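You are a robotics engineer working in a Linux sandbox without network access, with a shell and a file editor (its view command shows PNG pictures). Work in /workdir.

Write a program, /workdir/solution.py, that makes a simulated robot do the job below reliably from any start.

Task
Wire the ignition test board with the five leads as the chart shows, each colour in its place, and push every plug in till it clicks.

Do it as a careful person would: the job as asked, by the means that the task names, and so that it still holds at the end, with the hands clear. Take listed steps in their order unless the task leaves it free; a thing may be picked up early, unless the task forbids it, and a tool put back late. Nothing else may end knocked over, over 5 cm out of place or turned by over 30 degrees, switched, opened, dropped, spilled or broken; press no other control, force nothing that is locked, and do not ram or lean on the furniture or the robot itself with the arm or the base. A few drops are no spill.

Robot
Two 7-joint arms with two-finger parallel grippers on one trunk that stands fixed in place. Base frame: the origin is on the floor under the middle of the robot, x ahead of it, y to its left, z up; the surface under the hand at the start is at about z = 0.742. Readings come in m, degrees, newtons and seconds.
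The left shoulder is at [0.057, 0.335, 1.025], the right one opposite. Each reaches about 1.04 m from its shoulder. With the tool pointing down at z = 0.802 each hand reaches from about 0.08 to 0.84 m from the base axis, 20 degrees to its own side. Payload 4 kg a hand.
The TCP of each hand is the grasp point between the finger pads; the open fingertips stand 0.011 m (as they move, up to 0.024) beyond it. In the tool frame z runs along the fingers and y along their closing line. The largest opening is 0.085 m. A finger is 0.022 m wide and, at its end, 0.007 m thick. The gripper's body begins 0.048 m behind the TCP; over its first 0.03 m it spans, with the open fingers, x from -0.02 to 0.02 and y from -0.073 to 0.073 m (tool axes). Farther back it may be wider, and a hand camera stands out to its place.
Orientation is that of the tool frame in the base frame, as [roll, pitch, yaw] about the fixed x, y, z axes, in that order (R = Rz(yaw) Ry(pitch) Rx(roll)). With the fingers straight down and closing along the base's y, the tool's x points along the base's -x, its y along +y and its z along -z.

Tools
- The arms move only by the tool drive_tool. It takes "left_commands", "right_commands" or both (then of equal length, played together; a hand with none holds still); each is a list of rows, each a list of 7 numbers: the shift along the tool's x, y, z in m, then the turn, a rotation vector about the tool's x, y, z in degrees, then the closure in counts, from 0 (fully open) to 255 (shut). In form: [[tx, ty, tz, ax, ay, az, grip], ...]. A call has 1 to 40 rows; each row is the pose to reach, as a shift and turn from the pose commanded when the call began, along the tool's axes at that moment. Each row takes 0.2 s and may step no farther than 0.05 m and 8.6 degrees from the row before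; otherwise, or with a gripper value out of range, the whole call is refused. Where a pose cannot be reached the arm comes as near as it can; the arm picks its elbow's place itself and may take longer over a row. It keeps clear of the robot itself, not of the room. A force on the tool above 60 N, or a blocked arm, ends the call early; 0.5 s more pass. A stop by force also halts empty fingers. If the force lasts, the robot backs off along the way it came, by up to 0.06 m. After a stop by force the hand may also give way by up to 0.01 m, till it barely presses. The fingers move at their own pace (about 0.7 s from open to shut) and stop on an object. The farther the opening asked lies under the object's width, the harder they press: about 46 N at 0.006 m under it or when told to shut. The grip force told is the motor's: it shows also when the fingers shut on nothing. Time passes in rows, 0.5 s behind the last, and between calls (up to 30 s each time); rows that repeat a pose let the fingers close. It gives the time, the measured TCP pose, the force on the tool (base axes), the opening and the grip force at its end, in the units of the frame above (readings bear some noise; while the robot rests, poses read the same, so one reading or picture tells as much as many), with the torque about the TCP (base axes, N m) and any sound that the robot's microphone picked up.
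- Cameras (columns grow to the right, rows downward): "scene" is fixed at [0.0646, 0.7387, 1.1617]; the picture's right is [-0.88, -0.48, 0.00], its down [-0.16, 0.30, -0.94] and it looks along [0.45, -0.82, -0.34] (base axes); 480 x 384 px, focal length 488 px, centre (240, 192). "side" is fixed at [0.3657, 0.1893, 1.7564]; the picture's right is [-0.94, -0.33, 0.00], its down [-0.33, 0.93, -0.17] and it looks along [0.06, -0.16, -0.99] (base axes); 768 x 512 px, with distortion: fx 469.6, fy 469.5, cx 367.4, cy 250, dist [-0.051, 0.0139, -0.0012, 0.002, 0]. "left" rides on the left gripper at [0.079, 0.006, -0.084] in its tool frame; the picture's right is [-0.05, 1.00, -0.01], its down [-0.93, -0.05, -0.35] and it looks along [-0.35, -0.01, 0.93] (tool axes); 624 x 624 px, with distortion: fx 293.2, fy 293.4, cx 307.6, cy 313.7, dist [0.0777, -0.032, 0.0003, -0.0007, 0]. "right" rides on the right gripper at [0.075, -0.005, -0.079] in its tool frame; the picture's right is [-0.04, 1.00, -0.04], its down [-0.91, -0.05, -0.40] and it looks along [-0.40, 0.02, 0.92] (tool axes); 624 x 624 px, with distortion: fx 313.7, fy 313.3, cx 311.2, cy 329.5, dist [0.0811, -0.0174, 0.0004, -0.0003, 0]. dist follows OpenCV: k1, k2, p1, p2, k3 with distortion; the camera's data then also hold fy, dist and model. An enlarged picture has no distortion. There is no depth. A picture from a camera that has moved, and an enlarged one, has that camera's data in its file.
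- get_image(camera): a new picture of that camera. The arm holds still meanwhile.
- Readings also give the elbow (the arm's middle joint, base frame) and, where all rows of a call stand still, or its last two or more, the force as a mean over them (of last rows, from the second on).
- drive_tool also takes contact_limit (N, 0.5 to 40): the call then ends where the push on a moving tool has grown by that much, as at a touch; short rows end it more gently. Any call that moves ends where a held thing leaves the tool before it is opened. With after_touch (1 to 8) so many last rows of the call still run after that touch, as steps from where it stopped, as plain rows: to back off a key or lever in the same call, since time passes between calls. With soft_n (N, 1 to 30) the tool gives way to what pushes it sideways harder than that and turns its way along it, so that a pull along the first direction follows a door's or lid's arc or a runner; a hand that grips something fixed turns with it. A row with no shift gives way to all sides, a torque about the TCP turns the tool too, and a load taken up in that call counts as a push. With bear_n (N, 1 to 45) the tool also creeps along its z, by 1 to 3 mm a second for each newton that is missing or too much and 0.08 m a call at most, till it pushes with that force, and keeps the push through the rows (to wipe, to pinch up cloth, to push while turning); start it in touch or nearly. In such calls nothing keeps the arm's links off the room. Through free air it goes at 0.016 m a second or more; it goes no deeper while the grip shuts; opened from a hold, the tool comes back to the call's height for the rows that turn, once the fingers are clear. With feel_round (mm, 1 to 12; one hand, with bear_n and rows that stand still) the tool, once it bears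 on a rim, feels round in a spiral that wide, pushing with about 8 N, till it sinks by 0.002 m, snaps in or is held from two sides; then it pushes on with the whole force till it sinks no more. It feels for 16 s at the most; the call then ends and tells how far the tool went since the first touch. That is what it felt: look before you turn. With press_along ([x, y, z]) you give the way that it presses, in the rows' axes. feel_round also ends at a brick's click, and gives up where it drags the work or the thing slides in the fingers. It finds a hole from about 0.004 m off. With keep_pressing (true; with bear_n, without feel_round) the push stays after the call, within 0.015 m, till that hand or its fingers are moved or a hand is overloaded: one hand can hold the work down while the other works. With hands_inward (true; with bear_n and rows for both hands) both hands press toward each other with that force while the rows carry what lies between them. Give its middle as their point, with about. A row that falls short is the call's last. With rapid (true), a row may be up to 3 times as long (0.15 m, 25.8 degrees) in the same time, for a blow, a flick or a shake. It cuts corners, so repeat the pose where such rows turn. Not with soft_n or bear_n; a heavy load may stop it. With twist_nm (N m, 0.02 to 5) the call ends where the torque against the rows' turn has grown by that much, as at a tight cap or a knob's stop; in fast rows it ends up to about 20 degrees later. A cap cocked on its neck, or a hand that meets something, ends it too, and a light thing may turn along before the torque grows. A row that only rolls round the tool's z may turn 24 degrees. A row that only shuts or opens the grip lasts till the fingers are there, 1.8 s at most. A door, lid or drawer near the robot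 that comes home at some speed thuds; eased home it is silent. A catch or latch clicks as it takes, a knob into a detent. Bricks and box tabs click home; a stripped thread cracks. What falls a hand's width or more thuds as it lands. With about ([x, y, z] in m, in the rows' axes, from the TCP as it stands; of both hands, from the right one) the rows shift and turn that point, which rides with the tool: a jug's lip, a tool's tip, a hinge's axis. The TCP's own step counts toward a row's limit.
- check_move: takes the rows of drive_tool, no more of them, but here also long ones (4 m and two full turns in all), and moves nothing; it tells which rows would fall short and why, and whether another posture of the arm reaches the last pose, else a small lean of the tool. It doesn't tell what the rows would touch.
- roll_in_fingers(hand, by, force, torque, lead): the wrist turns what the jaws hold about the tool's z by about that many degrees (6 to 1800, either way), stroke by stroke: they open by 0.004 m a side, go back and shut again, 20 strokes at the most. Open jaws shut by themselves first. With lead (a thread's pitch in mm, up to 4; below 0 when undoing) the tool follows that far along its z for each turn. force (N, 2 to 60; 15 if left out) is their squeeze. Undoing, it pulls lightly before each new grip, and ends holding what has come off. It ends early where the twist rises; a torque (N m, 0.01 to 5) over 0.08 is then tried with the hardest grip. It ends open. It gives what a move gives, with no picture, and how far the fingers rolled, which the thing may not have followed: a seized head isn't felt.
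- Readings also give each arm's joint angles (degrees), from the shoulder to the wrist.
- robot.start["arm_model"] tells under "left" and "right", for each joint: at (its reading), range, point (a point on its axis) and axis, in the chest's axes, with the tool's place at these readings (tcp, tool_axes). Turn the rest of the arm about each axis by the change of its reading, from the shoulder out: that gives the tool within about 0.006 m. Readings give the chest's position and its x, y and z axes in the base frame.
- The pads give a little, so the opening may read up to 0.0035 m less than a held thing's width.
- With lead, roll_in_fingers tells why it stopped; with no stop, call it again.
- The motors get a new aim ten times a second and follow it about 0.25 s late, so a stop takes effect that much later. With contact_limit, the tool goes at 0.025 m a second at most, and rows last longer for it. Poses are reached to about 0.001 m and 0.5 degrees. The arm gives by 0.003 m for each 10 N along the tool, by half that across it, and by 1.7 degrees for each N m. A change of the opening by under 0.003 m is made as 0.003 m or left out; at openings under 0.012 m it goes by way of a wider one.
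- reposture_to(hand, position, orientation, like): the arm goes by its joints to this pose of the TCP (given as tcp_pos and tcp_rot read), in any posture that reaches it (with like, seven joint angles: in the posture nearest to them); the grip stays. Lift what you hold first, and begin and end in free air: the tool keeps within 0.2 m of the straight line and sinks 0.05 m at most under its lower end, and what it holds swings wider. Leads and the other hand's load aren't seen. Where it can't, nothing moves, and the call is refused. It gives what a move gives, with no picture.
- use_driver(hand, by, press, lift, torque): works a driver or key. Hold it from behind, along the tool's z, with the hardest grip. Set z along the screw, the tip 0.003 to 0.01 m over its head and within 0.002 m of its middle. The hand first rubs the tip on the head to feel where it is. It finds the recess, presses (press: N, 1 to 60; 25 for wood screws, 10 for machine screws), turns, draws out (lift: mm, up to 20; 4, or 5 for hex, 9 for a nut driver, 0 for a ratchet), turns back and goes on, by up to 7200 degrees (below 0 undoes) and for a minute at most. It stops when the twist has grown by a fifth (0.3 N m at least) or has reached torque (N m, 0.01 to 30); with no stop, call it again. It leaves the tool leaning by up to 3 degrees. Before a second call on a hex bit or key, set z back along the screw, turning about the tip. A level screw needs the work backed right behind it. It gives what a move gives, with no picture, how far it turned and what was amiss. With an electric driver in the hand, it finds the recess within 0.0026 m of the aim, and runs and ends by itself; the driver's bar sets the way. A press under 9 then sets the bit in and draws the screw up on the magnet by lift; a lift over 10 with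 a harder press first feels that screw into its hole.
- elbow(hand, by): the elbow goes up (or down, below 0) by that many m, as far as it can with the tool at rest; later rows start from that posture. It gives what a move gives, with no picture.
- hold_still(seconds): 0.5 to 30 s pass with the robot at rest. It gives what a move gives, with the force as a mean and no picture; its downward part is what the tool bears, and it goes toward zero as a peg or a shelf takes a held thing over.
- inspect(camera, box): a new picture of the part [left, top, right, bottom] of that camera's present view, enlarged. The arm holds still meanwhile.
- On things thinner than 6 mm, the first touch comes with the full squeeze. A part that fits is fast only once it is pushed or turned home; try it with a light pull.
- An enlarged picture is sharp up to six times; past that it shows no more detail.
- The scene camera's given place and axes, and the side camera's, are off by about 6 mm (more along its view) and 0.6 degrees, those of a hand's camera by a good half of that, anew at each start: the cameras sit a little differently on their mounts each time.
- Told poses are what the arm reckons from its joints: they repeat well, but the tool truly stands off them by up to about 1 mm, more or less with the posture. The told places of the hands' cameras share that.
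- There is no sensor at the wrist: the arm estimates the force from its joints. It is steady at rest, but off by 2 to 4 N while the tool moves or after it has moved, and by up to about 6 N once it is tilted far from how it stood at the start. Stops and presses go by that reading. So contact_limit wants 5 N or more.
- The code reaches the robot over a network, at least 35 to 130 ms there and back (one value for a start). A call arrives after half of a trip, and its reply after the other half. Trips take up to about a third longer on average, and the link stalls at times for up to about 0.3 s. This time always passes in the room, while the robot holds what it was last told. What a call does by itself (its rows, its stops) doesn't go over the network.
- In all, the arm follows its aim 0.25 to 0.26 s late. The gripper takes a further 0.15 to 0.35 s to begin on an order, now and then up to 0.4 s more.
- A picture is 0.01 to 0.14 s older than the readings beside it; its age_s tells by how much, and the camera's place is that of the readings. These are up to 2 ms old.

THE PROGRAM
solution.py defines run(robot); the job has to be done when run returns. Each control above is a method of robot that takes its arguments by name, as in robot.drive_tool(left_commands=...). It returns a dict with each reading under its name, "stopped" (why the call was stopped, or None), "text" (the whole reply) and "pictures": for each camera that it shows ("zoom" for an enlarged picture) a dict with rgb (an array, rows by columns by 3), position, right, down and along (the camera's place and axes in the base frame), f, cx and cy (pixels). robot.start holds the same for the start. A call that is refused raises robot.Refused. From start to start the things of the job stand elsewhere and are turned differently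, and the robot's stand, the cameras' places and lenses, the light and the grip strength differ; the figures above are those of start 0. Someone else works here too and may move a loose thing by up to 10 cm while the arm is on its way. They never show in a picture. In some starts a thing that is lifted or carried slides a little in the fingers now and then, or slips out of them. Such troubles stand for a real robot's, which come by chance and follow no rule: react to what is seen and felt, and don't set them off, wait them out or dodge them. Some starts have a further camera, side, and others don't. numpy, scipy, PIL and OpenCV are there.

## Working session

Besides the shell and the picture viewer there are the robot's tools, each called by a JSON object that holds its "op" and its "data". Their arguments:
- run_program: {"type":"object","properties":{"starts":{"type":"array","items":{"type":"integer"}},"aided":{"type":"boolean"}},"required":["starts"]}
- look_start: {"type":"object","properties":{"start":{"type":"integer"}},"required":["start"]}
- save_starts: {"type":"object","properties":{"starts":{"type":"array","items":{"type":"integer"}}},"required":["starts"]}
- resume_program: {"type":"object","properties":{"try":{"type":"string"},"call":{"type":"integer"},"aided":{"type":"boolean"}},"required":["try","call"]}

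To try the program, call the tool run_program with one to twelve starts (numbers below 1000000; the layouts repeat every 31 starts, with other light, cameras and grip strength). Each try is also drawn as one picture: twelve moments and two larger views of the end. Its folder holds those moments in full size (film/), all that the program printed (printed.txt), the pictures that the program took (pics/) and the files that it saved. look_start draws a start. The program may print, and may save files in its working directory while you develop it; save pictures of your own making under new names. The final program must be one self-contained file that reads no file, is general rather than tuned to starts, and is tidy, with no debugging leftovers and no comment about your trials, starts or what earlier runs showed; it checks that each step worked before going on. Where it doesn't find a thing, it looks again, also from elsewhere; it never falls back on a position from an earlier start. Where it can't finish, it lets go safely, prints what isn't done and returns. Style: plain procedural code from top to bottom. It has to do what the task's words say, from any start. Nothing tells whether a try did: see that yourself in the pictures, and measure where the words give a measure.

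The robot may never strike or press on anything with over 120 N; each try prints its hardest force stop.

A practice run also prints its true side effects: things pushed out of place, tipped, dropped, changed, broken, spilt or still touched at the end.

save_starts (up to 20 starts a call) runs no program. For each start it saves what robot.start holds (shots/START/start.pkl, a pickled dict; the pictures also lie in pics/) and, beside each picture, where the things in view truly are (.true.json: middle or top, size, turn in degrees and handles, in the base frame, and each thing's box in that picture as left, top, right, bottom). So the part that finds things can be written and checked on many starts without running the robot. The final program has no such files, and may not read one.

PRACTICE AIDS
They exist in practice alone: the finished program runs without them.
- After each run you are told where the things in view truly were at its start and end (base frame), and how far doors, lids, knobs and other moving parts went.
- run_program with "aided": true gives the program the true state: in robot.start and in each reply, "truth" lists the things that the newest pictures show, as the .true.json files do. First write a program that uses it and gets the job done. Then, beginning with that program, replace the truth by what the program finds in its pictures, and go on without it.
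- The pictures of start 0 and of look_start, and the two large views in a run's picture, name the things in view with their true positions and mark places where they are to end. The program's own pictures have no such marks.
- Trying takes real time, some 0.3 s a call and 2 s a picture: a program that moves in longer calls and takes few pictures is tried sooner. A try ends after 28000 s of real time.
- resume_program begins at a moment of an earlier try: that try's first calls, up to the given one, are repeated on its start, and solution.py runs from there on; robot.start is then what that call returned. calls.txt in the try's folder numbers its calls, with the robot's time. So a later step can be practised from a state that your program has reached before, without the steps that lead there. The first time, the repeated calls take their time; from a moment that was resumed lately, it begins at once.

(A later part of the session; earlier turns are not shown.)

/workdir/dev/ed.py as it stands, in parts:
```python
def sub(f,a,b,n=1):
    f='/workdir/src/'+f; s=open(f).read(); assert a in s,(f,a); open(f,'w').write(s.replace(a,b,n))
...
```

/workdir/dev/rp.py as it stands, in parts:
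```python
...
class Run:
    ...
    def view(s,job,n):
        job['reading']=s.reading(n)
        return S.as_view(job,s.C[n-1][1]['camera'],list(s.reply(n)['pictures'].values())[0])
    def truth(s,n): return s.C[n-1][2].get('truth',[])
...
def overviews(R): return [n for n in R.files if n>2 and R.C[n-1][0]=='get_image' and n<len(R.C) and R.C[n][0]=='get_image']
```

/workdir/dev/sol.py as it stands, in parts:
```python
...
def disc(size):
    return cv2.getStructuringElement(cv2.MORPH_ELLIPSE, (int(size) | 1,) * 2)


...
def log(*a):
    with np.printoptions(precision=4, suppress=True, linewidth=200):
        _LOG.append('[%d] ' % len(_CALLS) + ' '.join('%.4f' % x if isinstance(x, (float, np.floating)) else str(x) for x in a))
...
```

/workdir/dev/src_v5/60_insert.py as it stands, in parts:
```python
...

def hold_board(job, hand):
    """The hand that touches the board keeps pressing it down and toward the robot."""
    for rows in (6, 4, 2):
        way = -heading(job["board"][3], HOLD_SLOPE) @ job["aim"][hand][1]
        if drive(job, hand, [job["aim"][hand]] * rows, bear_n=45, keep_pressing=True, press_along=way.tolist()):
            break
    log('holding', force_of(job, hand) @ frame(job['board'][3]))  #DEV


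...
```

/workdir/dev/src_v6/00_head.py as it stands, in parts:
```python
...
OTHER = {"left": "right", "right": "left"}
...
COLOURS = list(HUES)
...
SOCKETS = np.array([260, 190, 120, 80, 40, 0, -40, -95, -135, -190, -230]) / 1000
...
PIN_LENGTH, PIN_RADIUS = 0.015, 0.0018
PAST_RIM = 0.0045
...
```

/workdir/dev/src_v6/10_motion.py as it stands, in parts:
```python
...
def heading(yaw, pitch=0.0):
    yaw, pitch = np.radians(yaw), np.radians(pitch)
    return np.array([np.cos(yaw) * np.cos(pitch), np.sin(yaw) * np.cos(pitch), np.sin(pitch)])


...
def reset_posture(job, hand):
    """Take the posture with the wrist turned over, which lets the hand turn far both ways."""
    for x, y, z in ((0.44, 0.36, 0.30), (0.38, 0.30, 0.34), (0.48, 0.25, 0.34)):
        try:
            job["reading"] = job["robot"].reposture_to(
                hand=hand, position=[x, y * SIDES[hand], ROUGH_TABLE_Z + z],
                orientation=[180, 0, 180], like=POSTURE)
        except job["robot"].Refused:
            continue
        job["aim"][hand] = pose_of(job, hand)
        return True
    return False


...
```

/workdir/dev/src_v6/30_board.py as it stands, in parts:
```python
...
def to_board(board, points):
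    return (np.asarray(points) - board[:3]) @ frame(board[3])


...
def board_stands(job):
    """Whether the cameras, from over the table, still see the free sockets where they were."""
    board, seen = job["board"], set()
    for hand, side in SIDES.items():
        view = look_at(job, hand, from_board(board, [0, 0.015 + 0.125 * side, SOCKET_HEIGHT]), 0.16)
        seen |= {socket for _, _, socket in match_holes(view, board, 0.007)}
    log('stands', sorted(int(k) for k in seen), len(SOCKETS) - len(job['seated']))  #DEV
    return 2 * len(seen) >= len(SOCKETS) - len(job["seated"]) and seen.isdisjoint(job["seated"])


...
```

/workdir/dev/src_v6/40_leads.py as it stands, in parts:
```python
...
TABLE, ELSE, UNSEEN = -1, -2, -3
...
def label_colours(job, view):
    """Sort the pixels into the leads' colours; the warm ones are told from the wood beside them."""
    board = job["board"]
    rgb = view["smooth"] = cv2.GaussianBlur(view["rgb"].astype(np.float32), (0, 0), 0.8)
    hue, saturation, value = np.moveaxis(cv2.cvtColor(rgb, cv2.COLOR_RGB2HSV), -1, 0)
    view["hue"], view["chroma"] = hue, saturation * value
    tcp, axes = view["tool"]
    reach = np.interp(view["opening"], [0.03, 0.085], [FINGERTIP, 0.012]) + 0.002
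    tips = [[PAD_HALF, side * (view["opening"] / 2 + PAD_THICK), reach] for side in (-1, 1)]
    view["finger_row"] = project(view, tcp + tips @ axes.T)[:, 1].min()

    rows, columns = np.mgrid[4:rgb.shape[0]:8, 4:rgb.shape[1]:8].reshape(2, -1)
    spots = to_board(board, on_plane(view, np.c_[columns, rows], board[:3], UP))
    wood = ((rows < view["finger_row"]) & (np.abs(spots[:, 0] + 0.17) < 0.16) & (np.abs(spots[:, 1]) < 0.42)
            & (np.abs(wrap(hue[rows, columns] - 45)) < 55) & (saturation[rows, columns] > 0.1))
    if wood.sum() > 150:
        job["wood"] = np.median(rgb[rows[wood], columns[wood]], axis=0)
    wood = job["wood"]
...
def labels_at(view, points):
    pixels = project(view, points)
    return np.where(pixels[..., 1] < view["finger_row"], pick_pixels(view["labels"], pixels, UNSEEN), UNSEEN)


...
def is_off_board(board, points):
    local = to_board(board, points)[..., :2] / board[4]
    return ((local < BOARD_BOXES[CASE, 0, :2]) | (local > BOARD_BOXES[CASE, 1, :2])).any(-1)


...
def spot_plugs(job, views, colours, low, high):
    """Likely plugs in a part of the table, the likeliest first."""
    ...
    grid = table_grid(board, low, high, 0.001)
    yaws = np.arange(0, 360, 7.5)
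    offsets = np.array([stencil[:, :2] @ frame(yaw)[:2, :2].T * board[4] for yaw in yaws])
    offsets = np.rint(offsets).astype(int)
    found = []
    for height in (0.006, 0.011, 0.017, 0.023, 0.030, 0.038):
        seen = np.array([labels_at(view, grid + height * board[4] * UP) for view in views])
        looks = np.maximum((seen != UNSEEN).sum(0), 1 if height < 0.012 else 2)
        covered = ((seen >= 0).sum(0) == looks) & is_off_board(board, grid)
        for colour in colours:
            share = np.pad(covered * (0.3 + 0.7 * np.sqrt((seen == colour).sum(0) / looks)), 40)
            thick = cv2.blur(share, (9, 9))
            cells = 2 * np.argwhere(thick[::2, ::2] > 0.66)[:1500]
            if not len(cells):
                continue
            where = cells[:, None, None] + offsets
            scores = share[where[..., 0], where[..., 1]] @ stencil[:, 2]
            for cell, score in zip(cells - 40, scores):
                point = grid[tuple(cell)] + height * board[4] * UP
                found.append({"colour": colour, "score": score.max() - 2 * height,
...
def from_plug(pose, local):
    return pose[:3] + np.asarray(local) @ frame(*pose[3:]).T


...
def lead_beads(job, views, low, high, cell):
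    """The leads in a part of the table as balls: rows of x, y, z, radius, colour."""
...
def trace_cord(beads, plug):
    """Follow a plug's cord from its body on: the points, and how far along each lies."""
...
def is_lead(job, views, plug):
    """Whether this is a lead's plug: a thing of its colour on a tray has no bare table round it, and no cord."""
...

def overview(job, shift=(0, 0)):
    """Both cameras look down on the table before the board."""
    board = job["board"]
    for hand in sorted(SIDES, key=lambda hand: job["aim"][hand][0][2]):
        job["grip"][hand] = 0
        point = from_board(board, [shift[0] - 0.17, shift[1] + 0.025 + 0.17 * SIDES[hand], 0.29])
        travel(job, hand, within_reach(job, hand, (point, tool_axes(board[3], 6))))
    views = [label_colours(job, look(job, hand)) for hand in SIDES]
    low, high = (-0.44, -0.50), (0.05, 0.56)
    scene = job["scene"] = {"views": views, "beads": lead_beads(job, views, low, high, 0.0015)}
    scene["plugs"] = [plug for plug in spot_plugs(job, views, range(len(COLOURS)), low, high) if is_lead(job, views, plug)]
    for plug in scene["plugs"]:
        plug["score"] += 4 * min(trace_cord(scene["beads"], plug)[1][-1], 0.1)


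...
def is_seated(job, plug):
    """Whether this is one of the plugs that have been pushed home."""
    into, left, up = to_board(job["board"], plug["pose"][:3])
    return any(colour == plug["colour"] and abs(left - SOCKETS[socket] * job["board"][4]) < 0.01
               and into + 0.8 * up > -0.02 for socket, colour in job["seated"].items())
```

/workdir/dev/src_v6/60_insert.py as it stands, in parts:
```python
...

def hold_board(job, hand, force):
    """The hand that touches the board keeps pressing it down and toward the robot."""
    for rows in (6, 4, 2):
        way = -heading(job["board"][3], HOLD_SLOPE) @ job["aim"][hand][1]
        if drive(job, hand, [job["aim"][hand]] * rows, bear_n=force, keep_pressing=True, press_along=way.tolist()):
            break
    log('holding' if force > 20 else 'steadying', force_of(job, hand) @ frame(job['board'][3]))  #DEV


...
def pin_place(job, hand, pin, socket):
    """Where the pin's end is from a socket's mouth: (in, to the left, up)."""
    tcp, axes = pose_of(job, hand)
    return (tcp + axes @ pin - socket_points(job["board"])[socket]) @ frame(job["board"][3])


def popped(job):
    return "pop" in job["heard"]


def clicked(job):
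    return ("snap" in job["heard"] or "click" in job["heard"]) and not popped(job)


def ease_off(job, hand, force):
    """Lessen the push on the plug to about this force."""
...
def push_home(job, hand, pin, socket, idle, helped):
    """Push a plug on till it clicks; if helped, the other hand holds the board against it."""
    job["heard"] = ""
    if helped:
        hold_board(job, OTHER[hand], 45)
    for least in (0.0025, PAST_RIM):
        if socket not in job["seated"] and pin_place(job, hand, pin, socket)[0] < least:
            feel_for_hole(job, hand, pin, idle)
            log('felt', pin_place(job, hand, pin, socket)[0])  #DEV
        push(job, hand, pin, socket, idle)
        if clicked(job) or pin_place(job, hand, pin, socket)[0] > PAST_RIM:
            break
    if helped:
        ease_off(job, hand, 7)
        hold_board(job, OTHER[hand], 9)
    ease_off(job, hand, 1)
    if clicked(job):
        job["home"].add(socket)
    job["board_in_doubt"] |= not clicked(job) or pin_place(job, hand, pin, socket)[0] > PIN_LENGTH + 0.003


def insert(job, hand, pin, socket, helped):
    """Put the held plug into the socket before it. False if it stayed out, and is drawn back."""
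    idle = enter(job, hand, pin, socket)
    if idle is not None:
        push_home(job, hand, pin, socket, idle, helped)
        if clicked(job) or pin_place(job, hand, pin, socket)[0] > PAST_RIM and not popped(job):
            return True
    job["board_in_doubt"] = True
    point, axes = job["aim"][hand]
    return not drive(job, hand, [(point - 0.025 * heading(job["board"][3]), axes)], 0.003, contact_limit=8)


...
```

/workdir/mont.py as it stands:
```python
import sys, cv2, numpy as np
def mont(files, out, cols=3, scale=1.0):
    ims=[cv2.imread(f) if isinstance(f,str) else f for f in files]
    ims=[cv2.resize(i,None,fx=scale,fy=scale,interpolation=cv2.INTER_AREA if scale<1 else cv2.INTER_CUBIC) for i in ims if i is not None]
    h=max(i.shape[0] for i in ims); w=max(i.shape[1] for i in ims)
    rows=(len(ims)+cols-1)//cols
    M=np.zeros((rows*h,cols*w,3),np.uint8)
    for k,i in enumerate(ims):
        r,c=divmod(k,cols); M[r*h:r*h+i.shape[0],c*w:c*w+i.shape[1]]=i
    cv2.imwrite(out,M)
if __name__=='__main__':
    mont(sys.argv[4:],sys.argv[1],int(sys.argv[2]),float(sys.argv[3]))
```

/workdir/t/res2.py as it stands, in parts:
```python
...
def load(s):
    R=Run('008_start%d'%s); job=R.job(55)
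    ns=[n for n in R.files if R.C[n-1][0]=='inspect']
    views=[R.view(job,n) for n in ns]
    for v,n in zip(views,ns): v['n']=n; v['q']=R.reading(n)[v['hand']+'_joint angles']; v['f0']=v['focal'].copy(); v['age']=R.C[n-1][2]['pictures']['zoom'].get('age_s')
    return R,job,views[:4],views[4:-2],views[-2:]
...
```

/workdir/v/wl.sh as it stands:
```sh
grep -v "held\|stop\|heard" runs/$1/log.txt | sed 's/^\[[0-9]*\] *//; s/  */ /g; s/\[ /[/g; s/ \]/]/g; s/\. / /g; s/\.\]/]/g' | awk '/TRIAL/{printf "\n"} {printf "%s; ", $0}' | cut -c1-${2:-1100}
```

View /workdir/v/a.png

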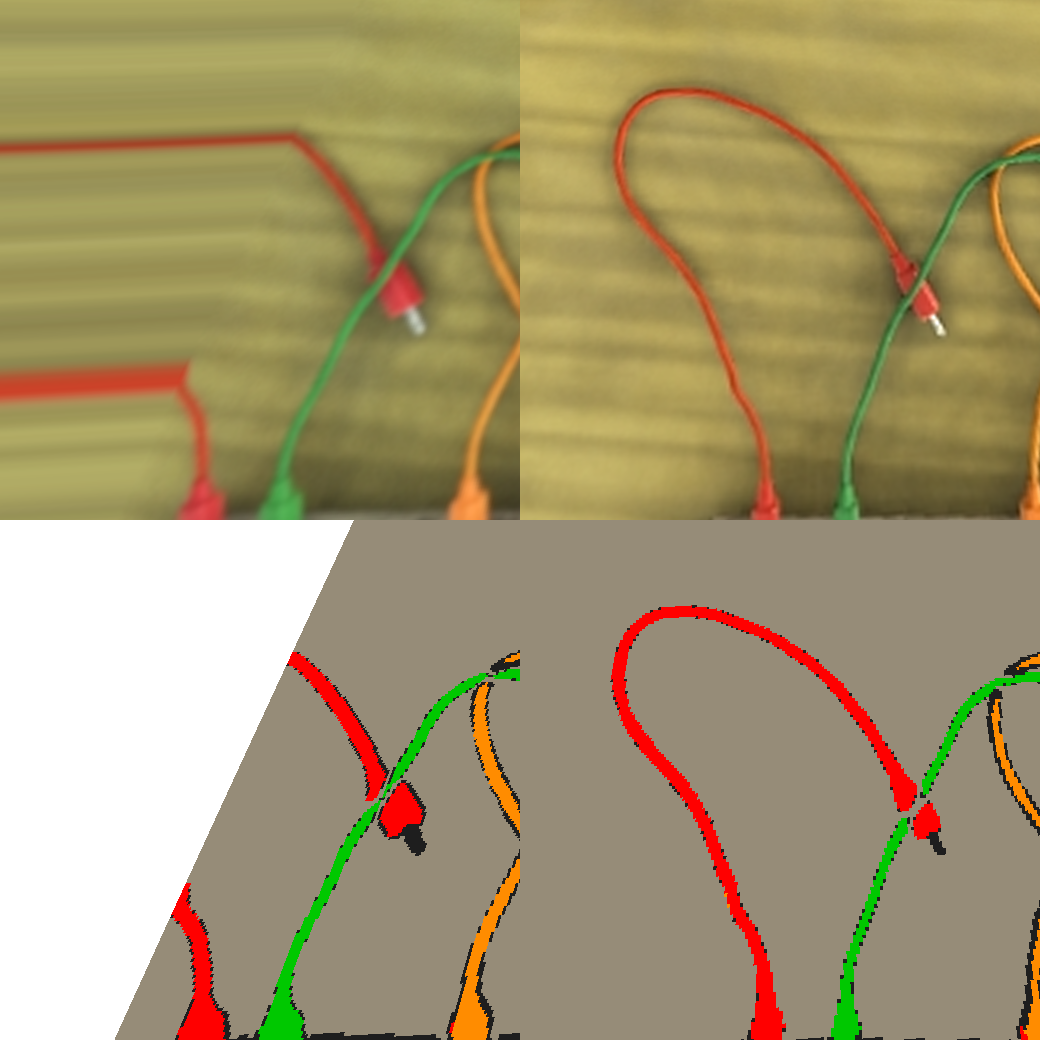

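```bash
cd /workdir && ls v/*.py dev/*.py; ls runs | tail -70 | tr '\n' ' '; python3 - <<'E'
import sys; sys.path.insert(0,'dev')
from rp import *
R=Run('037_start33'); 
for t in R.truth(790): print({k:t[k] for k in t if k!='box'})
E
```

```text
dev/90_main_tmp1.py
dev/base.py
dev/both.py
dev/calls.py
dev/cam.py
dev/colstat.py
dev/ed.py
dev/entry.py
dev/moved.py
dev/names.py
dev/push.py
dev/push2.py
dev/resume.py
dev/rp.py
dev/scenes.py
dev/sol.py
dev/sol_v5.py
dev/story.py
dev/wrap.py
v/b15.py
v/bl.py
v/blue.py
v/cg.py
v/ch.py
v/ev.py
v/ev2.py
v/flip.py
v/h.py
v/holds.py
v/hp.py
v/j.py
v/lab.py
v/lab2.py
v/lo.py
v/mp.py
v/nh.py
v/roll.py
v/snap.py
v/snap2.py
v/sv.py
v/tq.py
v/w.py
009_start8 009_start9 010_start7 011_start9 012_start8 013_start9 014_start8 015_start7 016_start7 017_start8 018_start8 019_start9 020_start9 021_start7 021_start8 022_start7 023_start7 024_start8 025_start1 025_start2 025_start3 025_start4 025_start7 025_start8 026_start1 026_start2 026_start3 026_start4 026_start7 026_start8 027_start8 028_start2 028_start4 028_start9 029_start2 030_start2 031_start9 032_start0 032_start10 032_start11 032_start13 032_start4 032_start5 032_start6 032_start9 033_start12 033_start14 033_start15 033_start32 033_start33 033_start34 033_start36 033_start37 033_start38 033_start39 033_start40 033_start44 034_start38 035_start38 036_start36 037_start15 037_start32 037_start33 037_start35 037_start36 037_start38 037_start41 037_start42 037_start43 037_start45 {'name': 'red lead', 'centre': [0.377, -0.363, 0.749], 'corners': [[0.313, -0.364, 0.744], [0.326, -0.414, 0.744], [0.495, -0.357, 0.77], [0.404, -0.284, 0.747]], 'top_z': 0.77}
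{'name': 'red plug', 'centre': [0.424, -0.275, 0.748], 'size': [0.011, 0.011, 0.047], 'yaw': -67.0, 'tilt': 90, 'foot_top_z': [0.742, 0.753]}
{'name': 'red plug', 'centre': [0.517, -0.36, 0.77], 'size': [0.011, 0.011, 0.047], 'yaw': -97.0, 'tilt': 90, 'foot_top_z': [0.764, 0.776]}
{'name': 'orange lead', 'centre': [0.433, -0.207, 0.752], 'corners': [[0.363, -0.189, 0.744], [0.365, -0.225, 0.744], [0.511, -0.233, 0.77], [0.518, -0.182, 0.77]], 'top_z': 0.77}
{'name': 'orange plug', 'centre': [0.533, -0.236, 0.77], 'size': [0.011, 0.011, 0.047], 'yaw': -98.0, 'tilt': 90, 'foot_top_z': [0.764, 0.776]}
{'name': 'orange plug', 'centre': [0.539, -0.185, 0.77], 'size': [0.011, 0.011, 0.047], 'yaw': -97.0, 'tilt': 90, 'foot_top_z': [0.764, 0.776]}
{'name': 'green lead', 'centre': [0.429, -0.22, 0.756], 'corners': [[0.378, -0.185, 0.747], [0.373, -0.244, 0.749], [0.5, -0.32, 0.77], [0.522, -0.146, 0.77]], 'top_z': 0.77}
{'name': 'green plug', 'centre': [0.544, -0.148, 0.77], 'size': [0.011, 0.011, 0.047], 'yaw': -97.0, 'tilt': 90, 'foot_top_z': [0.764, 0.776]}
{'name': 'green plug', 'centre': [0.522, -0.323, 0.77], 'size': [0.011, 0.011, 0.047], 'yaw': -97.0, 'tilt': 90, 'foot_top_z': [0.764, 0.776]}
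{'name': 'blue lead', 'centre': [0.502, 0.016, 0.764], 'corners': [[0.495, 0.069, 0.771], [0.493, -0.055, 0.765], [0.532, -0.072, 0.77], [0.523, 0.066, 0.756]], 'top_z': 0.776}
{'name': 'blue plug', 'centre': [0.554, -0.075, 0.77], 'size': [0.011, 0.011, 0.047], 'yaw': -97.0, 'tilt': 90, 'foot_top_z': [0.764, 0.776]}
{'name': 'blue plug', 'centre': [0.565, 0.027, 0.77], 'size': [0.011, 0.011, 0.047], 'yaw': -93.0, 'tilt': 90, 'foot_top_z': [0.764, 0.776]}
{'name': 'yellow lead', 'centre': [0.468, 0.051, 0.763], 'corners': [[0.399, 0.069, 0.766], [0.399, 0.068, 0.771], [0.537, -0.035, 0.769], [0.552, 0.094, 0.77]], 'top_z': 0.791}
{'name': 'yellow plug', 'centre': [0.558, -0.038, 0.77], 'size': [0.011, 0.011, 0.047], 'yaw': -98.0, 'tilt': 91, 'foot_top_z': [0.763, 0.776]}
{'name': 'yellow plug', 'centre': [0.574, 0.091, 0.77], 'size': [0.011, 0.011, 0.047], 'yaw': 82.0, 'tilt': 90, 'foot_top_z': [0.764, 0.776]}
{'name': 'long head nut', 'centre': [0.492, 0.301, 0.766], 'size': [0.014, 0.016, 0.027], 'yaw': -131.0, 'tilt': 0, 'foot_top_z': [0.752, 0.779]}
```

```bash
cd /workdir && cat v/ev.py; echo ------; cat v/ev2.py
```

```text
import sys; sys.path.insert(0,'dev')
from rp import *
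import sol_v5 as O, time
from multiprocessing import Pool
cv2.setNumThreads(1)
def one(d):
    R=Run(d); out=[]
    for n in overviews(R)[::STEP]:
        T={}
        for k in (n,n+1):
            for t in R.truth(k):
                if t['name'].endswith(' plug') and t['name'].split()[0] in S.COLOURS: T[(t['name'],tuple(np.round(t['centre'],2)))]=t
        TT=[]
        for t in T.values():
            if not any(u['name']==t['name'] and np.linalg.norm(np.subtract(u['centre'],t['centre']))<0.006 for u in TT): TT.append(t)
        rec={'d':d,'n':n}
        for name,M in MODS:
            job=R.job(n); b=job['board']; t0=time.time()
            views=[M.label_colours(job,R.view(job,k)) for k in (n,n+1)]
            low, high = (-0.44, -0.50), (0.0, 0.56)
            plugs,beads=M.spot_plugs(job,views,range(5),low,high),M.lead_beads(job,views,low,high,0.0015)
            for p in plugs:
                p['cord']=M.trace_cord(beads,p)[1][-1]; p['clutter']=S.clutter(job,views,p['pose'][:3]); p['seated']=M.is_seated(job,p); p['loc']=S.to_board(b,p['pose'][:3])
                ds=[np.linalg.norm(np.subtract(t['centre'][:2],p['pose'][:2])) if t['name'].split()[0]==S.COLOURS[p['colour']] else 9 for t in TT]
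                p['true']=int(np.argmin(ds)) if ds and min(ds)<0.016 else -1
            rec[name]=plugs; rec[name+'_t']=time.time()-t0
        rec['T']=[dict(t,loc=S.to_board(b,t['centre']),colour=S.COLOURS.index(t['name'].split()[0])) for t in TT]; rec['seated']=job['seated']
        for t in rec['T']: t['seated']=S.is_seated(job,{'colour':t['colour'],'pose':np.array(t['centre'])})
        out.append(rec)
    return out
STEP=int(sys.argv[1]); MODS=[('new',S)]+([('old',O)] if len(sys.argv)>2 else [])
if __name__=='__main__':
    with Pool(2) as p: res=sum(p.map(one,sorted(glob.glob('runs/03[23]_*')),1),[])
    pickle.dump(res,open('v/ev.pkl','wb')); print(len(res))
------
import pickle,numpy as np,sys
np.set_printoptions(precision=3,suppress=True)
res=pickle.load(open('v/ev.pkl','rb'))
def old(p): return p['score']+4*min(p['cord'],.1)-4*(p['cord']<.07)*p['clutter']
def new(p): return p['score']+4*min(p['cord'],.1)-9*(p['clutter']>0.45)
for name,f in (('old',old),('new',new)):
    if name not in res[0]: continue
    tot=hit=false=0; L=[]
    for r in res:
        for c in range(5):
            k=2-list(r['seated'].values()).count(c)
            T=[i for i,t in enumerate(r['T']) if t['colour']==c and not t['seated']]
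            if len(T)>k: continue
            P=sorted([p for p in r[name] if p['colour']==c and not p['seated'] and f(p)>0.65],key=lambda p:-f(p))[:k]
            tot+=len(T); hit+=len({p['true'] for p in P}&set(T))
            for p in P:
                if p['true']<0: false+=1; L.append('F %s %d c%d %s s%.2f cord%.3f cl%.2f'%(r['d'][9:],r['n'],c,p['loc'],p['score'],p['cord'],p['clutter']))
            for i in set(T)-{p['true'] for p in P}:
                L.append('M %s %d c%d %s %s'%(r['d'][9:],r['n'],c,r['T'][i]['loc'],[(round(p['score'],2),round(p['cord'],3),round(p['clutter'],2)) for p in r[name] if p['true']==i]))
    print(name,tot,hit,false,np.mean([r[name+'_t'] for r in res]))
    if name=='new': print('\n'.join(x.replace('np.float64','') for x in L))
P=[p for r in res for p in r['new'] if not p['seated']]
for lab,Q in (('true',[p for p in P if p['true']>=0]),('false',[p for p in P if p['true']<0])):
    print(lab,len(Q),'clutter',np.histogram([p['clutter'] for p in Q],10,(0,1.001))[0],'cord',np.histogram([min(p['cord'],.099) for p in Q],10,(0,.1))[0],'score',np.histogram([p['score'] for p in Q],10,(.5,1.5))[0])
```

```bash
cd /workdir && cat > v/ev3.py <<'E'
import sys; sys.path.insert(0,'dev')
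from rp import *
import time
from multiprocessing import Pool
cv2.setNumThreads(1)
def one(d):
    R=Run(d); out=[]
    for n in overviews(R)[1:]:
        T={}
        for k in (n,n+1):
            for t in R.truth(k):
                if t['name'].endswith(' plug') and t['name'].split()[0] in S.COLOURS: T[(t['name'],tuple(np.round(t['centre'],2)))]=t
        TT=[]
        for t in T.values():
            if not any(u['name']==t['name'] and np.linalg.norm(np.subtract(u['centre'],t['centre']))<0.006 for u in TT): TT.append(t)
        rec={'d':d,'n':n}
        job=R.job(n); b=job['board']
        views=[S.label_colours(job,R.view(job,k)) for k in (n,n+1)]
        low, high = (-0.44, -0.50), (0.05, 0.56)
        beads=S.lead_beads(job,views,low,high,0.0015)
        rec['views']=[{k:v[k] for k in ('labels','position','axes','focal','centre','dist','finger_row')} for v in views]
        rec['job']={'board':b,'seated':job['seated'],'scene':{'beads':beads}}
        rec['T']=[dict(t,loc=S.to_board(b,t['centre']),colour=S.COLOURS.index(t['name'].split()[0])) for t in TT]
        for t in rec['T']: t['seated']=S.is_seated(job,{'colour':t['colour'],'pose':np.array(t['centre'])})
        out.append(rec)
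    return out
if __name__=='__main__':
    with Pool(2) as p: res=sum(p.map(one,sorted(glob.glob('runs/03[237]_*')),1),[])
    pickle.dump(res,open('v/ev3.pkl','wb')); print(len(res))
E
export OMP_NUM_THREADS=1 OPENBLAS_NUM_THREADS=1; time python3 v/ev3.py; ls -la v/ev3.pkl; df -h /workdir | tail -1; free -g
```

```text
489
-rw-r--r-- 1 agent agent 428824670 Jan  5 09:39 v/ev3.pkl
/dev/vda        252G  7.8G   74G  10% /
               total        used        free      shared  buff/cache   available
Mem:               3           0           2           0           0           3
Swap:              0           0           0
real	8m32.704s
user	16m0.001s
sys	0m4.687s
```

```bash
cd /workdir && cp dev/sol.py dev/sol_v6.py && python3 - <<'E'
import sys; sys.path.insert(0,'dev')
from ed import *
sub('40_leads.py','''        covered = ((seen >= 0).sum(0) == looks) & is_off_board(board, grid)
        for colour in colours:
            share = np.pad(covered * (0.3 + 0.7 * np.sqrt((seen == colour).sum(0) / looks)), 40)
''','''        leads = [cv2.morphologyEx((labels >= 0).astype(np.uint8), cv2.MORPH_CLOSE, disc(5)) for labels in seen]
        covered = (sum(leads) >= looks) & is_off_board(board, grid)
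        for colour in colours:
            share = np.pad(covered * (0.4 + 0.6 * np.sqrt((seen == colour).sum(0) / looks)), 40)
''')
E
./build.sh dev >/dev/null; cat > v/ev4.py <<'E'
import sys; sys.path.insert(0,'dev')
from rp import *
import sol_v6 as O, time
from multiprocessing import Pool
cv2.setNumThreads(1)
RES=pickle.load(open('v/ev3.pkl','rb'))
def one(i):
    rec=RES[i]; out={k:rec[k] for k in ('d','n','T')}; job=rec['job']; out['seated']=job['seated']; views=rec['views']; beads=job['scene']['beads']; TT=rec['T']
    for name,M in MODS:
        plugs=[p for p in M.spot_plugs(job,views,range(5),(-0.44, -0.50), (0.05, 0.56)) if not M.is_seated(job,p)]
        for p in plugs:
            p['cord']=M.trace_cord(beads,p)[1][-1]; p['front']=M.trace_cord(beads,dict(p,pose=p['pose']+[0,0,0,180,0,0]))[1][-1]
            p['lead']=M.is_lead(job,views,p); p['loc']=S.to_board(job['board'],p['pose'][:3])
            ds=[np.linalg.norm(np.subtract(t['centre'][:2],p['pose'][:2])) if t['colour']==p['colour'] else 9 for t in TT]
            p['true']=int(np.argmin(ds)) if ds and min(ds)<0.02 else -1
        out[name]=plugs
    return out
MODS=[('new',S)]+([('old',O)] if len(sys.argv)>2 else [])
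if __name__=='__main__':
    with Pool(2) as p: res=p.map(one,range(0,len(RES),int(sys.argv[1])),4)
    pickle.dump(res,open('v/ev4.pkl','wb')); print(len(res))
E
cat > v/ev5.py <<'E'
import pickle,numpy as np,sys
np.set_printoptions(precision=3,suppress=True)
res=pickle.load(open('v/ev4.pkl','rb'))
F={'a':lambda p: p['score']+4*min(p['cord'],.1),
'b':lambda p: p['score']+4*min(p['cord'],.1)-4*(min(p['front'],.1)-.023),
'c':lambda p: p['score']+4*abs(min(p['cord'],.1)-min(p['front'],.1))+.09,
'd':lambda p: p['score']+4*min(p['cord'],.1)-2.5*(min(p['front'],.1)-.023),
'e':lambda p: p['score']+4*min(p['cord'],.1)-6*(min(p['front'],.1)-.023)*(p['score']<1.1),
}
for name in ('old','new'):
  if name not in res[0]: continue
  for fn,f in F.items():
    tot=hit=false=0; L=[]
    for r in res:
        for c in range(5):
            k=2-list(r['seated'].values()).count(c)
            T=[i for i,t in enumerate(r['T']) if t['colour']==c and not t['seated']]
            if len(T)>k: continue
            P=sorted([p for p in r[name] if p['colour']==c and p['lead']],key=lambda p:-f(p))[:k]
            tot+=len(T); hit+=len({p['true'] for p in P}&set(T))
            for p in P:
                if p['true']<0: false+=1; L.append('F %s %d c%d %s s%.2f cord%.3f fr%.3f'%(r['d'][5:],r['n'],c,p['loc'],p['score'],p['cord'],p['front']))
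            for i in set(T)-{p['true'] for p in P}:
                L.append('M %s %d c%d %s %s'%(r['d'][5:],r['n'],c,r['T'][i]['loc'],[(round(p['score'],2),round(p['cord'],3),round(p['front'],3),p['lead']) for p in r[name] if p['true']==i]))
    print(name,fn,tot,hit,false)
    if name+fn in sys.argv: print('\n'.join(x.replace('np.float64','') for x in L))
E
export OMP_NUM_THREADS=1 OPENBLAS_NUM_THREADS=1; time python3 v/ev4.py 1 old; python3 v/ev5.py newb
```

```text
Still running in the background as job /tmp/bash_jobs.1000/41fcfd41e22c (pid 9689).
```

```bash
cd /workdir && grep -h "steadying" runs/037_start3[268]/log.txt runs/037_start41/log.txt | cut -c1-60 | paste - - - | head -20; for a in "32 283 291" "36 297 305" "41 445 453" "38 520 535"; do set -- $a; echo == $1; awk -v a=$2 -v b=$3 '{n=substr($1,2)+0} n>=a && n<=b' runs/037_start$1/log.txt | cut -c1-220; done; cat v/h.py
```

```text
[104] steadying [ 4.549   0.7916 11.4   ]	[167] steadying [-7.7075 -9.1413 18.3   ]	[229] steadying [-5.4942 -2.4625 17.    ]
[288] steadying [ 3.9292  0.6642 10.3   ]	[409] steadying [ 4.3946  1.0898 10.6   ]	[531] steadying [ 3.218  -1.0121 12.3   ]
[595] steadying [-0.6813 -0.1892 13.6   ]	[689] steadying [ 3.2631 -0.1102 11.4   ]	[839] steadying [ 3.0134 -1.5779 11.4   ]
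[897] steadying [ 2.2848 -1.8547 12.1   ]	[109] steadying [-4.2686 -4.6292 16.2   ]	[240] steadying [ 6.668  -2.4957 10.2   ]
[302] steadying [6.8331 1.3449 7.    ]	[383] steadying [7.9823 2.5323 8.6   ]	[440] steadying [ 5.3767 -3.4773 10.4   ]
[498] steadying [4.2628 2.5473 8.4   ]	[571] steadying [8.2636 1.7558 6.5   ]	[660] steadying [ 7.0487 -3.1057  9.5   ]
[811] steadying [ 4.6122 -3.8546 11.1   ]	[886] steadying [ 3.8392  3.537  10.4   ]	[944] steadying [6.145 2.683 8.8  ]
[106] steadying [ 0.0642 -2.9148 10.9   ]	[167] steadying [7.1749 0.6089 7.    ]	[225] steadying [ 4.6866 -1.586   8.4   ]
[287] steadying [ 5.7136 -0.0685  8.5   ]	[386] steadying [ 7.4495 -0.9188  8.    ]	[443] steadying [ 6.4101  2.2784 10.4   ]
[536] steadying [ 4.0191  2.4753 10.1   ]	[663] steadying [5.7694 2.3483 9.6   ]	[721] steadying [6.5887 2.2603 9.2   ]
[811] steadying [ 3.1299 -1.0507  9.8   ]	[913] steadying [ 2.3665 -3.4234 10.7   ]	[109] steadying [ 4.6169 -1.6505 10.1   ]
[167] steadying [-1.3174 -5.8749 13.8   ]	[232] steadying [-3.6093 -7.4929 14.3   ]	[392] steadying [ 5.8623 -1.4118 10.5   ]
[450] steadying [ 7.4457 -3.1323  9.1   ]	[601] steadying [ 3.4777 -0.637  10.8   ]	[660] steadying [ 4.3294 -0.9305 11.    ]
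[724] steadying [ 7.198  -3.3777  8.7   ]	[785] steadying [ 5.7188 -1.1937  9.2   ]	[865] steadying [ 0.333 -2.753 10.7  ]
[927] steadying [ 5.7833 -0.6956 10.1   ]		
== 32
[283] push 10.1 [-19.4   1.    3.1]
[284] push 10.9 [-24.7   1.1   4.7]
[285] push 11.5 [-30.4   1.3   6.4]
[286] heard snap
[286] push 14.9 [-26.    1.5   4.4]
[288] steadying [ 3.9292  0.6642 10.3   ]
[289] stop stopped in row 1 (left hand): the force on the tool passed its limit at 64 N (the readings are from after the 
== 36
[297] push 9.0 [-14.1  -3.3   4.1]
[298] push 10.0 [-17.3  -3.8   5.2]
[299] push 11.9 [-18.7  -4.4   4.4]
[300] heard snap
[300] push 14.3 [-19.2  -4.7   4.3]
[302] steadying [6.8331 1.3449 7.    ]
[303] stop stopped in row 1 (left hand): the force on the tool passed its limit at 80 N (the readings are from after the 
== 41
[445] push 10.5 [-8.3 -1.5  0.8]
[446] push 12.8 [-10.5  -1.8   1.2]
[447] heard snap
[447] push 15.1 [-10.9  -3.1   1.5]
[450] steadying [ 7.4457 -3.1323  9.1   ]
[451] stop stopped in row 1 (left hand): the force on the tool passed its limit at 60 N (the readings are from after the 
[451] heard pop
== 38
[521] socket [6, 7, 7, 7] [-1.6874  0.6047 -0.6944  0.0188  0.    ] 0.1665
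[524] stop stopped in row 13 (left hand): the force on the tool changed by as much as was asked; the commanded pose now l
[524] touched True [-0.7027  0.2973 -0.3389]
[525] helped True True True
[525] slid 0.0003 0.8333 8.5784
[527] stop stopped in row 8 (right hand): the force on the tool changed by as much as was asked; the commanded pose now l
[527] entered 0.0040 [-0.0004  0.0008] [-2.5  0.4  1.4]
[528] stop stopped in row 3 (left hand): the force on the tool passed its limit at 65 N (the readings are from after the 
[529] holding [ 9.6998 -0.4056 15.6   ]
[529] push 3.9 [-0.4  1.9  2. ]
[530] push 6.6 [-2.7  0.7  1.7]
[531] push 9.4 [-1.5  0.8  2.9]
[532] push 11.5 [-0.9  0.3  1.2]
[533] push 14.0 [-0.8  1.5  2.1]
[534] push 17.8 [0.7 1.  2.2]
[535] push 19.6 [-0.4  1.4  2.7]
import sys; sys.path.insert(0,'dev')
from rp import *
R=Run(sys.argv[1]); a,b=int(sys.argv[2]),int(sys.argv[3])
job=R.job(a); B=job['board']; F=S.frame(B[3]); print(B)
for n in range(a,b+1):
    c=R.C[n-1]; r=c[2]
    if c[0]=='drive_tool':
        job['reading']=r; s=''
        for h in S.SIDES:
            p,ax=S.pose_of(job,h); tip=p+S.FINGERTIP*ax[:,2]
            s+=' %s tip %s F %s'%(h[0],np.round(S.to_board(B,tip)*1000,1),np.round(S.force_of(job,h)@F))
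        print(n,s,r.get('heard',''))
    elif isinstance(r,dict) and r.get('truth'):
        print(n,[(np.round(S.to_board(B,t['centre'])*1000,1),t['yaw'],t.get('tilt')) for t in r['truth'] if 'board' in t['name']])
```

```bash
cd /workdir && for s in 36 38 41 45; do echo == $s; grep -h "stands\|\] board " runs/037_start$s/log.txt | sed 's/  */ /g' | cut -c1-110 | grep -B1 "\] board" | grep -v "^--"; done
```

```text
== 36
[31] board [0.6215 0.0869 0.7479 9.9634 1.0523] err 0.1470 36
[254] stands [0, 2, 4, 5, 6, 7, 8, 9, 10] 9
[325] board [ 0.6679 0.0965 0.7479 -5.8135 1.0523] err 0.2356 14
[512] stands [0, 1, 2, 4, 8, 10] 5
[530] board [ 0.6679 0.0967 0.7479 -5.88 1.0523] err 0.1091 9
[593] board [ 0.6675 0.0967 0.7479 -5.769 1.0523] err 0.1877 9
== 38
[31] board [0.6017 0.0175 0.733 4.5268 0.9732] err 0.3339 35
[491] stands [1, 3, 4, 6, 7] 5
[578] board [ 0.6877 0.003 0.733 20.1123 0.9732] err 0.2913 13
[825] stands [3, 4, 5] 2
[843] board [ 0.6874 0.0028 0.733 19.7171 0.9732] err 0.3278 5
== 41
[31] board [ 0.6001 -0.0269 0.733 7.8812 1.0673] err 0.1839 32
[246] stands [0, 1, 4, 5, 6, 7, 8, 9, 10] 8
[264] board [ 0.6002 -0.0268 0.733 7.8711 1.0673] err 0.1930 15
[311] stands [0, 1, 4, 5, 6, 7, 8, 9, 10] 8
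[329] board [ 0.6001 -0.0268 0.733 7.8214 1.0673] err 0.1342 15
[406] stands [4, 5, 6, 7, 8, 9, 10] 7
[500] board [ 0.6556 -0.0369 0.733 17.6161 1.0673] err 0.0952 22
== 45
[31] board [0.6862 0.0101 0.7494 1.0637 1.0233] err 0.5679 31
[302] stands [0, 1, 3, 4, 6, 7, 8, 10] 7
[320] board [0.6858 0.0098 0.7494 0.9307 1.0233] err 0.4808 14
[423] board [ 0.7802 0.0337 0.7494 -7.7199 1.0233] err 0.6662 21
[958] stands [4, 7, 8] 2
[976] board [ 0.7796 0.0336 0.7494 -7.6521 1.0233] err 0.5283 5
```

```bash
cat /tmp/bash_jobs.1000/41fcfd41e22c/stdout | cut -c1-170 | head -90; cat /tmp/bash_jobs.1000/41fcfd41e22c/stderr
```

```text
489
old a 2314 2255 31
old b 2314 2259 27
old c 2314 2256 29
old d 2314 2256 30
old e 2314 2261 25
new a 2314 2278 26
new b 2314 2285 19
M 032_start9 331 c0 [-0.127  0.131  0.005] [((1.09), (0.392), (0.023), True)]
F 033_start34 657 c1 [-0.236 -0.23   0.011] s0.88 cord0.166 fr0.023
M 033_start34 657 c1 [-0.108 -0.179  0.006] [((0.94), (0.023), (0.023), True)]
M 033_start38 611 c4 [-0.134 -0.11   0.005] []
M 033_start38 984 c4 [-0.124  0.231  0.005] []
M 033_start40 225 c0 [-0.126  0.129  0.005] [((1.24), (0.379), (0.023), True)]
M 033_start40 281 c0 [-0.125  0.129  0.005] [((1.22), (0.389), (0.023), True)]
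M 033_start40 311 c0 [-0.125  0.129  0.005] [((1.22), (0.231), (0.023), True)]
M 033_start40 464 c0 [-0.129  0.115  0.005] [((1.1), (0.034), (0.023), True)]
F 033_start40 604 c0 [-0.194  0.076  0.006] s0.99 cord0.082 fr0.126
M 033_start40 604 c0 [-0.129  0.114  0.005] []
F 033_start40 604 c2 [-0.084  0.218  0.028] s0.77 cord0.090 fr0.023
M 033_start40 604 c2 [-0.102  0.054  0.011] [((1.03), (0.023), (0.053), True)]
F 033_start40 619 c0 [-0.146  0.098  0.006] s1.10 cord0.023 fr0.023
M 033_start40 619 c0 [-0.129  0.114  0.005] []
F 033_start40 634 c0 [-0.194  0.076  0.006] s1.00 cord0.345 fr0.023
M 033_start40 634 c0 [-0.124  0.1    0.005] [((0.88), (0.386), (0.023), True)]
F 033_start40 634 c2 [-0.078  0.226  0.028] s0.88 cord0.190 fr0.023
M 033_start40 634 c2 [-0.102  0.054  0.011] [((1.0), (0.041), (0.023), True)]
F 033_start40 664 c2 [-0.082  0.22   0.028] s0.89 cord0.153 fr0.023
M 033_start40 664 c2 [-0.102  0.054  0.011] [((1.0), (0.061), (0.023), True)]
M 033_start40 701 c0 [-0.07  -0.178  0.005] [((0.78), (0.385), (0.023), True)]
F 033_start40 731 c0 [-0.164 -0.254  0.006] s1.05 cord0.298 fr0.023
M 033_start40 731 c0 [-0.07  -0.178  0.005] [((1.15), (0.035), (0.023), True), ((0.7), (0.133), (0.023), True)]
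F 033_start40 801 c0 [-0.168 -0.256  0.006] s1.06 cord0.304 fr0.023
M 033_start40 801 c0 [-0.07  -0.178  0.005] [((1.15), (0.041), (0.023), True), ((0.61), (0.045), (0.023), True)]
F 037_start15 625 c0 [-0.096  0.064  0.035] s1.19 cord0.180 fr0.023
M 037_start15 625 c0 [-0.066  0.077  0.004] [((1.05), (0.06), (0.023), True), ((0.75), (0.075), (0.048), True)]
F 037_start15 683 c0 [-0.096  0.064  0.035] s1.15 cord0.167 fr0.023
M 037_start15 683 c0 [-0.066  0.077  0.005] [((0.73), (0.124), (0.023), True)]
F 037_start33 789 c0 [-0.154 -0.284  0.006] s1.04 cord0.170 fr0.023
M 037_start33 789 c0 [-0.115 -0.142  0.005] [((0.75), (0.422), (0.023), True)]
F 037_start33 806 c0 [-0.156 -0.28   0.01 ] s1.07 cord0.175 fr0.023
M 037_start33 806 c0 [-0.115 -0.142  0.005] [((0.95), (0.383), (0.023), True), ((0.7), (0.023), (0.023), True)]
F 037_start33 840 c0 [-0.126 -0.258  0.006] s1.02 cord0.285 fr0.023
M 037_start33 840 c0 [-0.115 -0.142  0.005] [((0.94), (0.183), (0.023), True)]
F 037_start33 874 c0 [-0.118 -0.248  0.01 ] s1.03 cord0.310 fr0.023
M 037_start33 874 c0 [-0.115 -0.142  0.005] [((1.01), (0.412), (0.023), True)]
F 037_start38 454 c1 [-0.242 -0.318  0.006] s1.20 cord0.188 fr0.023
M 037_start38 454 c1 [-0.112 -0.19   0.004] [((1.08), (0.39), (0.023), True)]
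F 037_start38 471 c1 [-0.244 -0.318  0.006] s1.09 cord0.187 fr0.023
M 037_start38 471 c1 [-0.112 -0.19   0.004] [((1.04), (0.385), (0.023), True), ((0.64), (0.023), (0.023), True)]
F 037_start38 488 c1 [-0.244 -0.316  0.006] s1.19 cord0.191 fr0.023
M 037_start38 488 c1 [-0.112 -0.19   0.004] [((1.13), (0.39), (0.023), True), ((0.77), (0.388), (0.023), True)]
M 037_start38 674 c4 [-0.232 -0.007  0.004] [((0.83), (0.035), (0.023), True)]
F 037_start41 280 c4 [-0.154  0.252  0.006] s0.86 cord0.374 fr0.023
M 037_start41 280 c4 [-0.118  0.241  0.012] [((1.06), (0.032), (0.023), True)]
M 037_start45 938 c0 [-0.173 -0.101  0.011] [((1.33), (0.041), (0.023), True), ((0.63), (0.039), (0.023), True)]
new c 2314 2284 20
new d 2314 2283 21
new e 2314 2283 21

real	14m30.423s
user	26m15.733s
sys	1m2.892s
```

```bash
cd /workdir && cat > v/ev6.py <<'E'
import sys; sys.path.insert(0,'dev')
from rp import *
RES=pickle.load(open('v/ev3.pkl','rb')); res=pickle.load(open('v/ev4.pkl','rb'))
for rec,r in zip(RES,res):
    views=rec['views']
    for p in r['new']:
        for nm,rad,ang in (('x',(0.017,0.021,0.025,0.029),40),('y',(0.018,0.022,0.026),55),('z',(0.018,0.022,0.026,0.03,0.034),60)):
            arcs=S.from_plug(p['pose'],[[radius*S.heading(a) for a in range(-ang,ang+1,4)] for radius in rad])
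            seen=np.array([S.labels_at(v,arcs) for v in views])
            own=(seen==p['colour']).any(2); vis=(seen!=S.UNSEEN).any((1,2))
            p[nm]=own[vis].mean() if vis.any() else 0
            p[nm+'all']=own[vis].all()
pickle.dump(res,open('v/ev4.pkl','wb'))
P=[p for r in res for p in r['new'] if p['lead']]
for nm in 'xyz':
  for lab,Q in (('true',[p for p in P if p['true']>=0 and p['score']>.9]),('false',[p for p in P if p['true']<0 and p['score']>.9])):
    print(nm,lab,np.histogram([p[nm] for p in Q],10,(0,1.001))[0])
E
python3 v/ev6.py; python3 - <<'E'
s=open('v/ev5.py').read()
s=s.replace("}\nfor name in ('old','new')","""}
for nm in 'xyz':
  for w in (.3,.5):
    F[nm+str(w)]=lambda p,nm=nm,w=w: p['score']+4*min(p['cord'],.1)-w*p[nm]**2
    F[nm+'all'+str(w)]=lambda p,nm=nm,w=w: p['score']+4*min(p['cord'],.1)-w*p[nm+'all']
    F[nm+'all3'+str(w)]=lambda p,nm=nm,w=w: p['score']+2.5*min(p['cord'],.1)-w*p[nm+'all']
for name in ('new',)""")
open('v/ev5.py','w').write(s)
E
python3 v/ev5.py
```

```text
x true [1175  493  481   71   47    0   26   39   16   63]
x false [ 15   7  10   3 142   0  31  79  62 954]
y true [1409  446    0  279   57    0   50    0   50  120]
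y false [  13    8    0    9  132    0   42    0   53 1046]
z true [1779  249   52   89   37   50   20   35   40   60]
z false [ 17   4   6   4 135  29  28  46  55 979]
new a 2314 2278 26
new b 2314 2285 19
new c 2314 2284 20
new d 2314 2283 21
new e 2314 2283 21
new x0.3 2314 2300 7
new xall0.3 2314 2290 14
new xall30.3 2314 2295 10
new x0.5 2314 2298 9
new xall0.5 2314 2282 22
new xall30.5 2314 2287 18
new y0.3 2314 2297 9
new yall0.3 2314 2292 15
new yall30.3 2314 2297 12
new y0.5 2314 2294 8
new yall0.5 2314 2286 20
new yall30.5 2314 2289 18
new z0.3 2314 2294 10
new zall0.3 2314 2285 17
new zall30.3 2314 2291 13
new z0.5 2314 2289 11
new zall0.5 2314 2273 29
new zall30.5 2314 2279 24
```

```bash
cd /workdir && python3 - <<'E'
import sys; sys.path.insert(0,'dev')
from ed import *
sub('40_leads.py','''def overview(job, shift=(0, 0)):''','''def runs_on(views, plug):
    """How surely the cord runs on where this plug's pin should be, from 0 to 1."""
    arcs = [[radius * heading(yaw) for yaw in range(-40, 41, 4)] for radius in (0.017, 0.021, 0.025, 0.029)]
    seen = [labels_at(view, from_plug(plug["pose"], arcs)) for view in views]
    return np.mean([(labels == plug["colour"]).any(1) for labels in seen if (labels != UNSEEN).any()] or 0) ** 2


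def overview(job, shift=(0, 0)):''')
sub('40_leads.py','''[1][-1], 0.1)
''','''[1][-1], 0.1) - 0.3 * runs_on(views, plug)
''')
sub('30_board.py','''    return 2 * len(seen) >= len(SOCKETS) - len(job["seated"]) and seen.isdisjoint(job["seated"])''','''    return 2 * len(seen - set(job["seated"])) >= len(SOCKETS) - len(job["seated"])''')
sub('60_insert.py','''    if helped:
        ease_off(job, hand, 7)
        hold_board(job, OTHER[hand], 9)
    ease_off(job, hand, 1)
''','''    ease_off(job, hand, 2)
''')
sub('60_insert.py','''hold_board(job, OTHER[hand], 45)''','''hold_board(job, OTHER[hand])''')
sub('60_insert.py','''def hold_board(job, hand, force):''','''def hold_board(job, hand):''')
sub('60_insert.py','''bear_n=force, keep''','''bear_n=45, keep''')
sub('60_insert.py',"""log('holding' if force > 20 else 'steadying',""","""log('holding',""")
sub('60_insert.py','''        if clicked(job) or pin_place(job, hand, pin, socket)[0] > PAST_RIM and not popped(job):''','''        if clicked(job) or PAST_RIM < pin_place(job, hand, pin, socket)[0] < PIN_LENGTH + 0.003 and not popped(job):''')
E
./build.sh dev > /dev/null; rm v/ev3.pkl; cat v/cg.py; dev/lg.sh 037_start36 674 765; python3 v/cg.py 037_start36:688 037_start36:718 037_start36:748 2>&1 | tail
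```

```text
import sys,re; sys.path.insert(0,'dev')
from rp import *
rows=[]
for a in sys.argv[1:]:
    d,n=a.split(':'); n=int(n); R=Run(d); job=R.job(n)
    ks=[k for k in R.files if k<=n][-3:]
    rows.append(np.hstack([text(cv2.resize(show(R.view(job,k))[::-1,::-1].copy(),(520,520)),k) for k in ks]))
cv2.imwrite('v/a.png',np.vstack(rows))
[674] stands [2, 4, 8, 10] 4
[674] scene y1.7 r1.6 r1.6 y1.4 y1.2 y1.2 y1.0 y1.1 y1.1 y1.1 o1.1 b0.77
[674] TAKE yellow [-0.108 0.054 0.011] -35.7 2 left
[683] close [([ 0.566, 0.161, 0.755, -27.5, -7.3, -0.993 ]), 1.3, 0.89)]
[683] grip 2 {cost: 78.3, blocked: 110.6, shift: -0.002, opening: 0.020, depth: 0.003, tilt: -1.3, yaw: -27.5}
[683] grip None {cost: 78.3, blocked: 110.6, shift: -0.002, opening: 0.020, depth: 0.003, tilt: -1.3, yaw: -27.5}
[683] setback blocked
[683] cord grip {cost: (4.9), blocked: (0.0), tip: [0.524, 0.174, 0.769]), opening: 0.017, ahead: (0.043), turn: 0, hand: left}
[689] down [-0.063 0.079 -0.405] [ 2.1 2.7 -0.4]
[690] cord width 0.000
[690] lay [-0.13 0.2 0. ] -5.7
[705] stands [2, 4, 8, 10] 4
[705] scene r1.6 y1.6 r1.6 y1.3 y1.3 y1.2 y1.2 o1.2 y1.2 y1.0 y1.1 y1.1 b1.0
[705] TAKE yellow [-0.11 0.056 0.011] -35.7 2 left
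[714] close [([ 0.566, 0.161, 0.754, -27.5, -7.1 , -1.5]), 1.2, 0.88)]
[714] grip 2 {cost: 75.1, blocked: 105.7, shift: -0.002, opening: 0.020, depth: 0.002, tilt: -1.1, yaw: -27.5}
[714] grip None {cost: 75.1, blocked: 105.7, shift: -0.002, opening: 0.020, depth: 0.002, tilt: -1.1, yaw: -27.5}
[714] setback blocked
[714] cord grip {cost: (13.9), blocked: (1.4), tip: [0.526, 0.171, 0.762 ]), opening: 0.013, ahead: (0.042), turn: 0, hand: left}
[719] down [ 0.489 0.107 -0.105] [2.7 2. 0. ]
[720] cord width 0.000
[720] lay [-0.128 0.2 0. ] -5.7
[735] stands [2, 4, 8, 10] 4
[735] scene r1.6 y1.6 r1.6 o1.1
[735] TAKE yellow [-0.108 0.054 0.011] -35.7 2 left
[744] close [([ 0.566, 0.161, 0.755, -27.5, -7.3, -1.2]), 1.2, 0.88)]
[744] grip 2 {cost: 77.7, blocked: 109.7, shift: -0.002, opening: 0.020, depth: 0.002, tilt: -1.3, yaw: -27.5}
[744] grip None {cost: 77.7, blocked: 109.7, shift: -0.002, opening: 0.020, depth: 0.002, tilt: -1.3, yaw: -27.5}
[744] setback blocked
[744] cord grip {cost: (4.3), blocked: (0.697), tip: [0.523, 0.195, 0.747]), opening: 0.013, ahead: (0.055), turn: 0, hand: left}
[749] down [ 0.273 0.084 -0.5 ] [ 3.5 0.7 -0.4]
[750] cord width 0.001
[750] lay [-0.128 0.2 0. ] -5.7
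[765] stands [2, 4, 8, 10] 4
[765] scene r1.7 r1.7 y1.7 b1.1 b1.2 y1.1 b1.2 b1.2 b1.1 y1.0 b1.1 y0.92 o1.1 y0.89 y1.0 y0.81 y1.0 b1.0
[765] TAKE yellow [-0.12 0.178 0.006] -50.7 2 left
```

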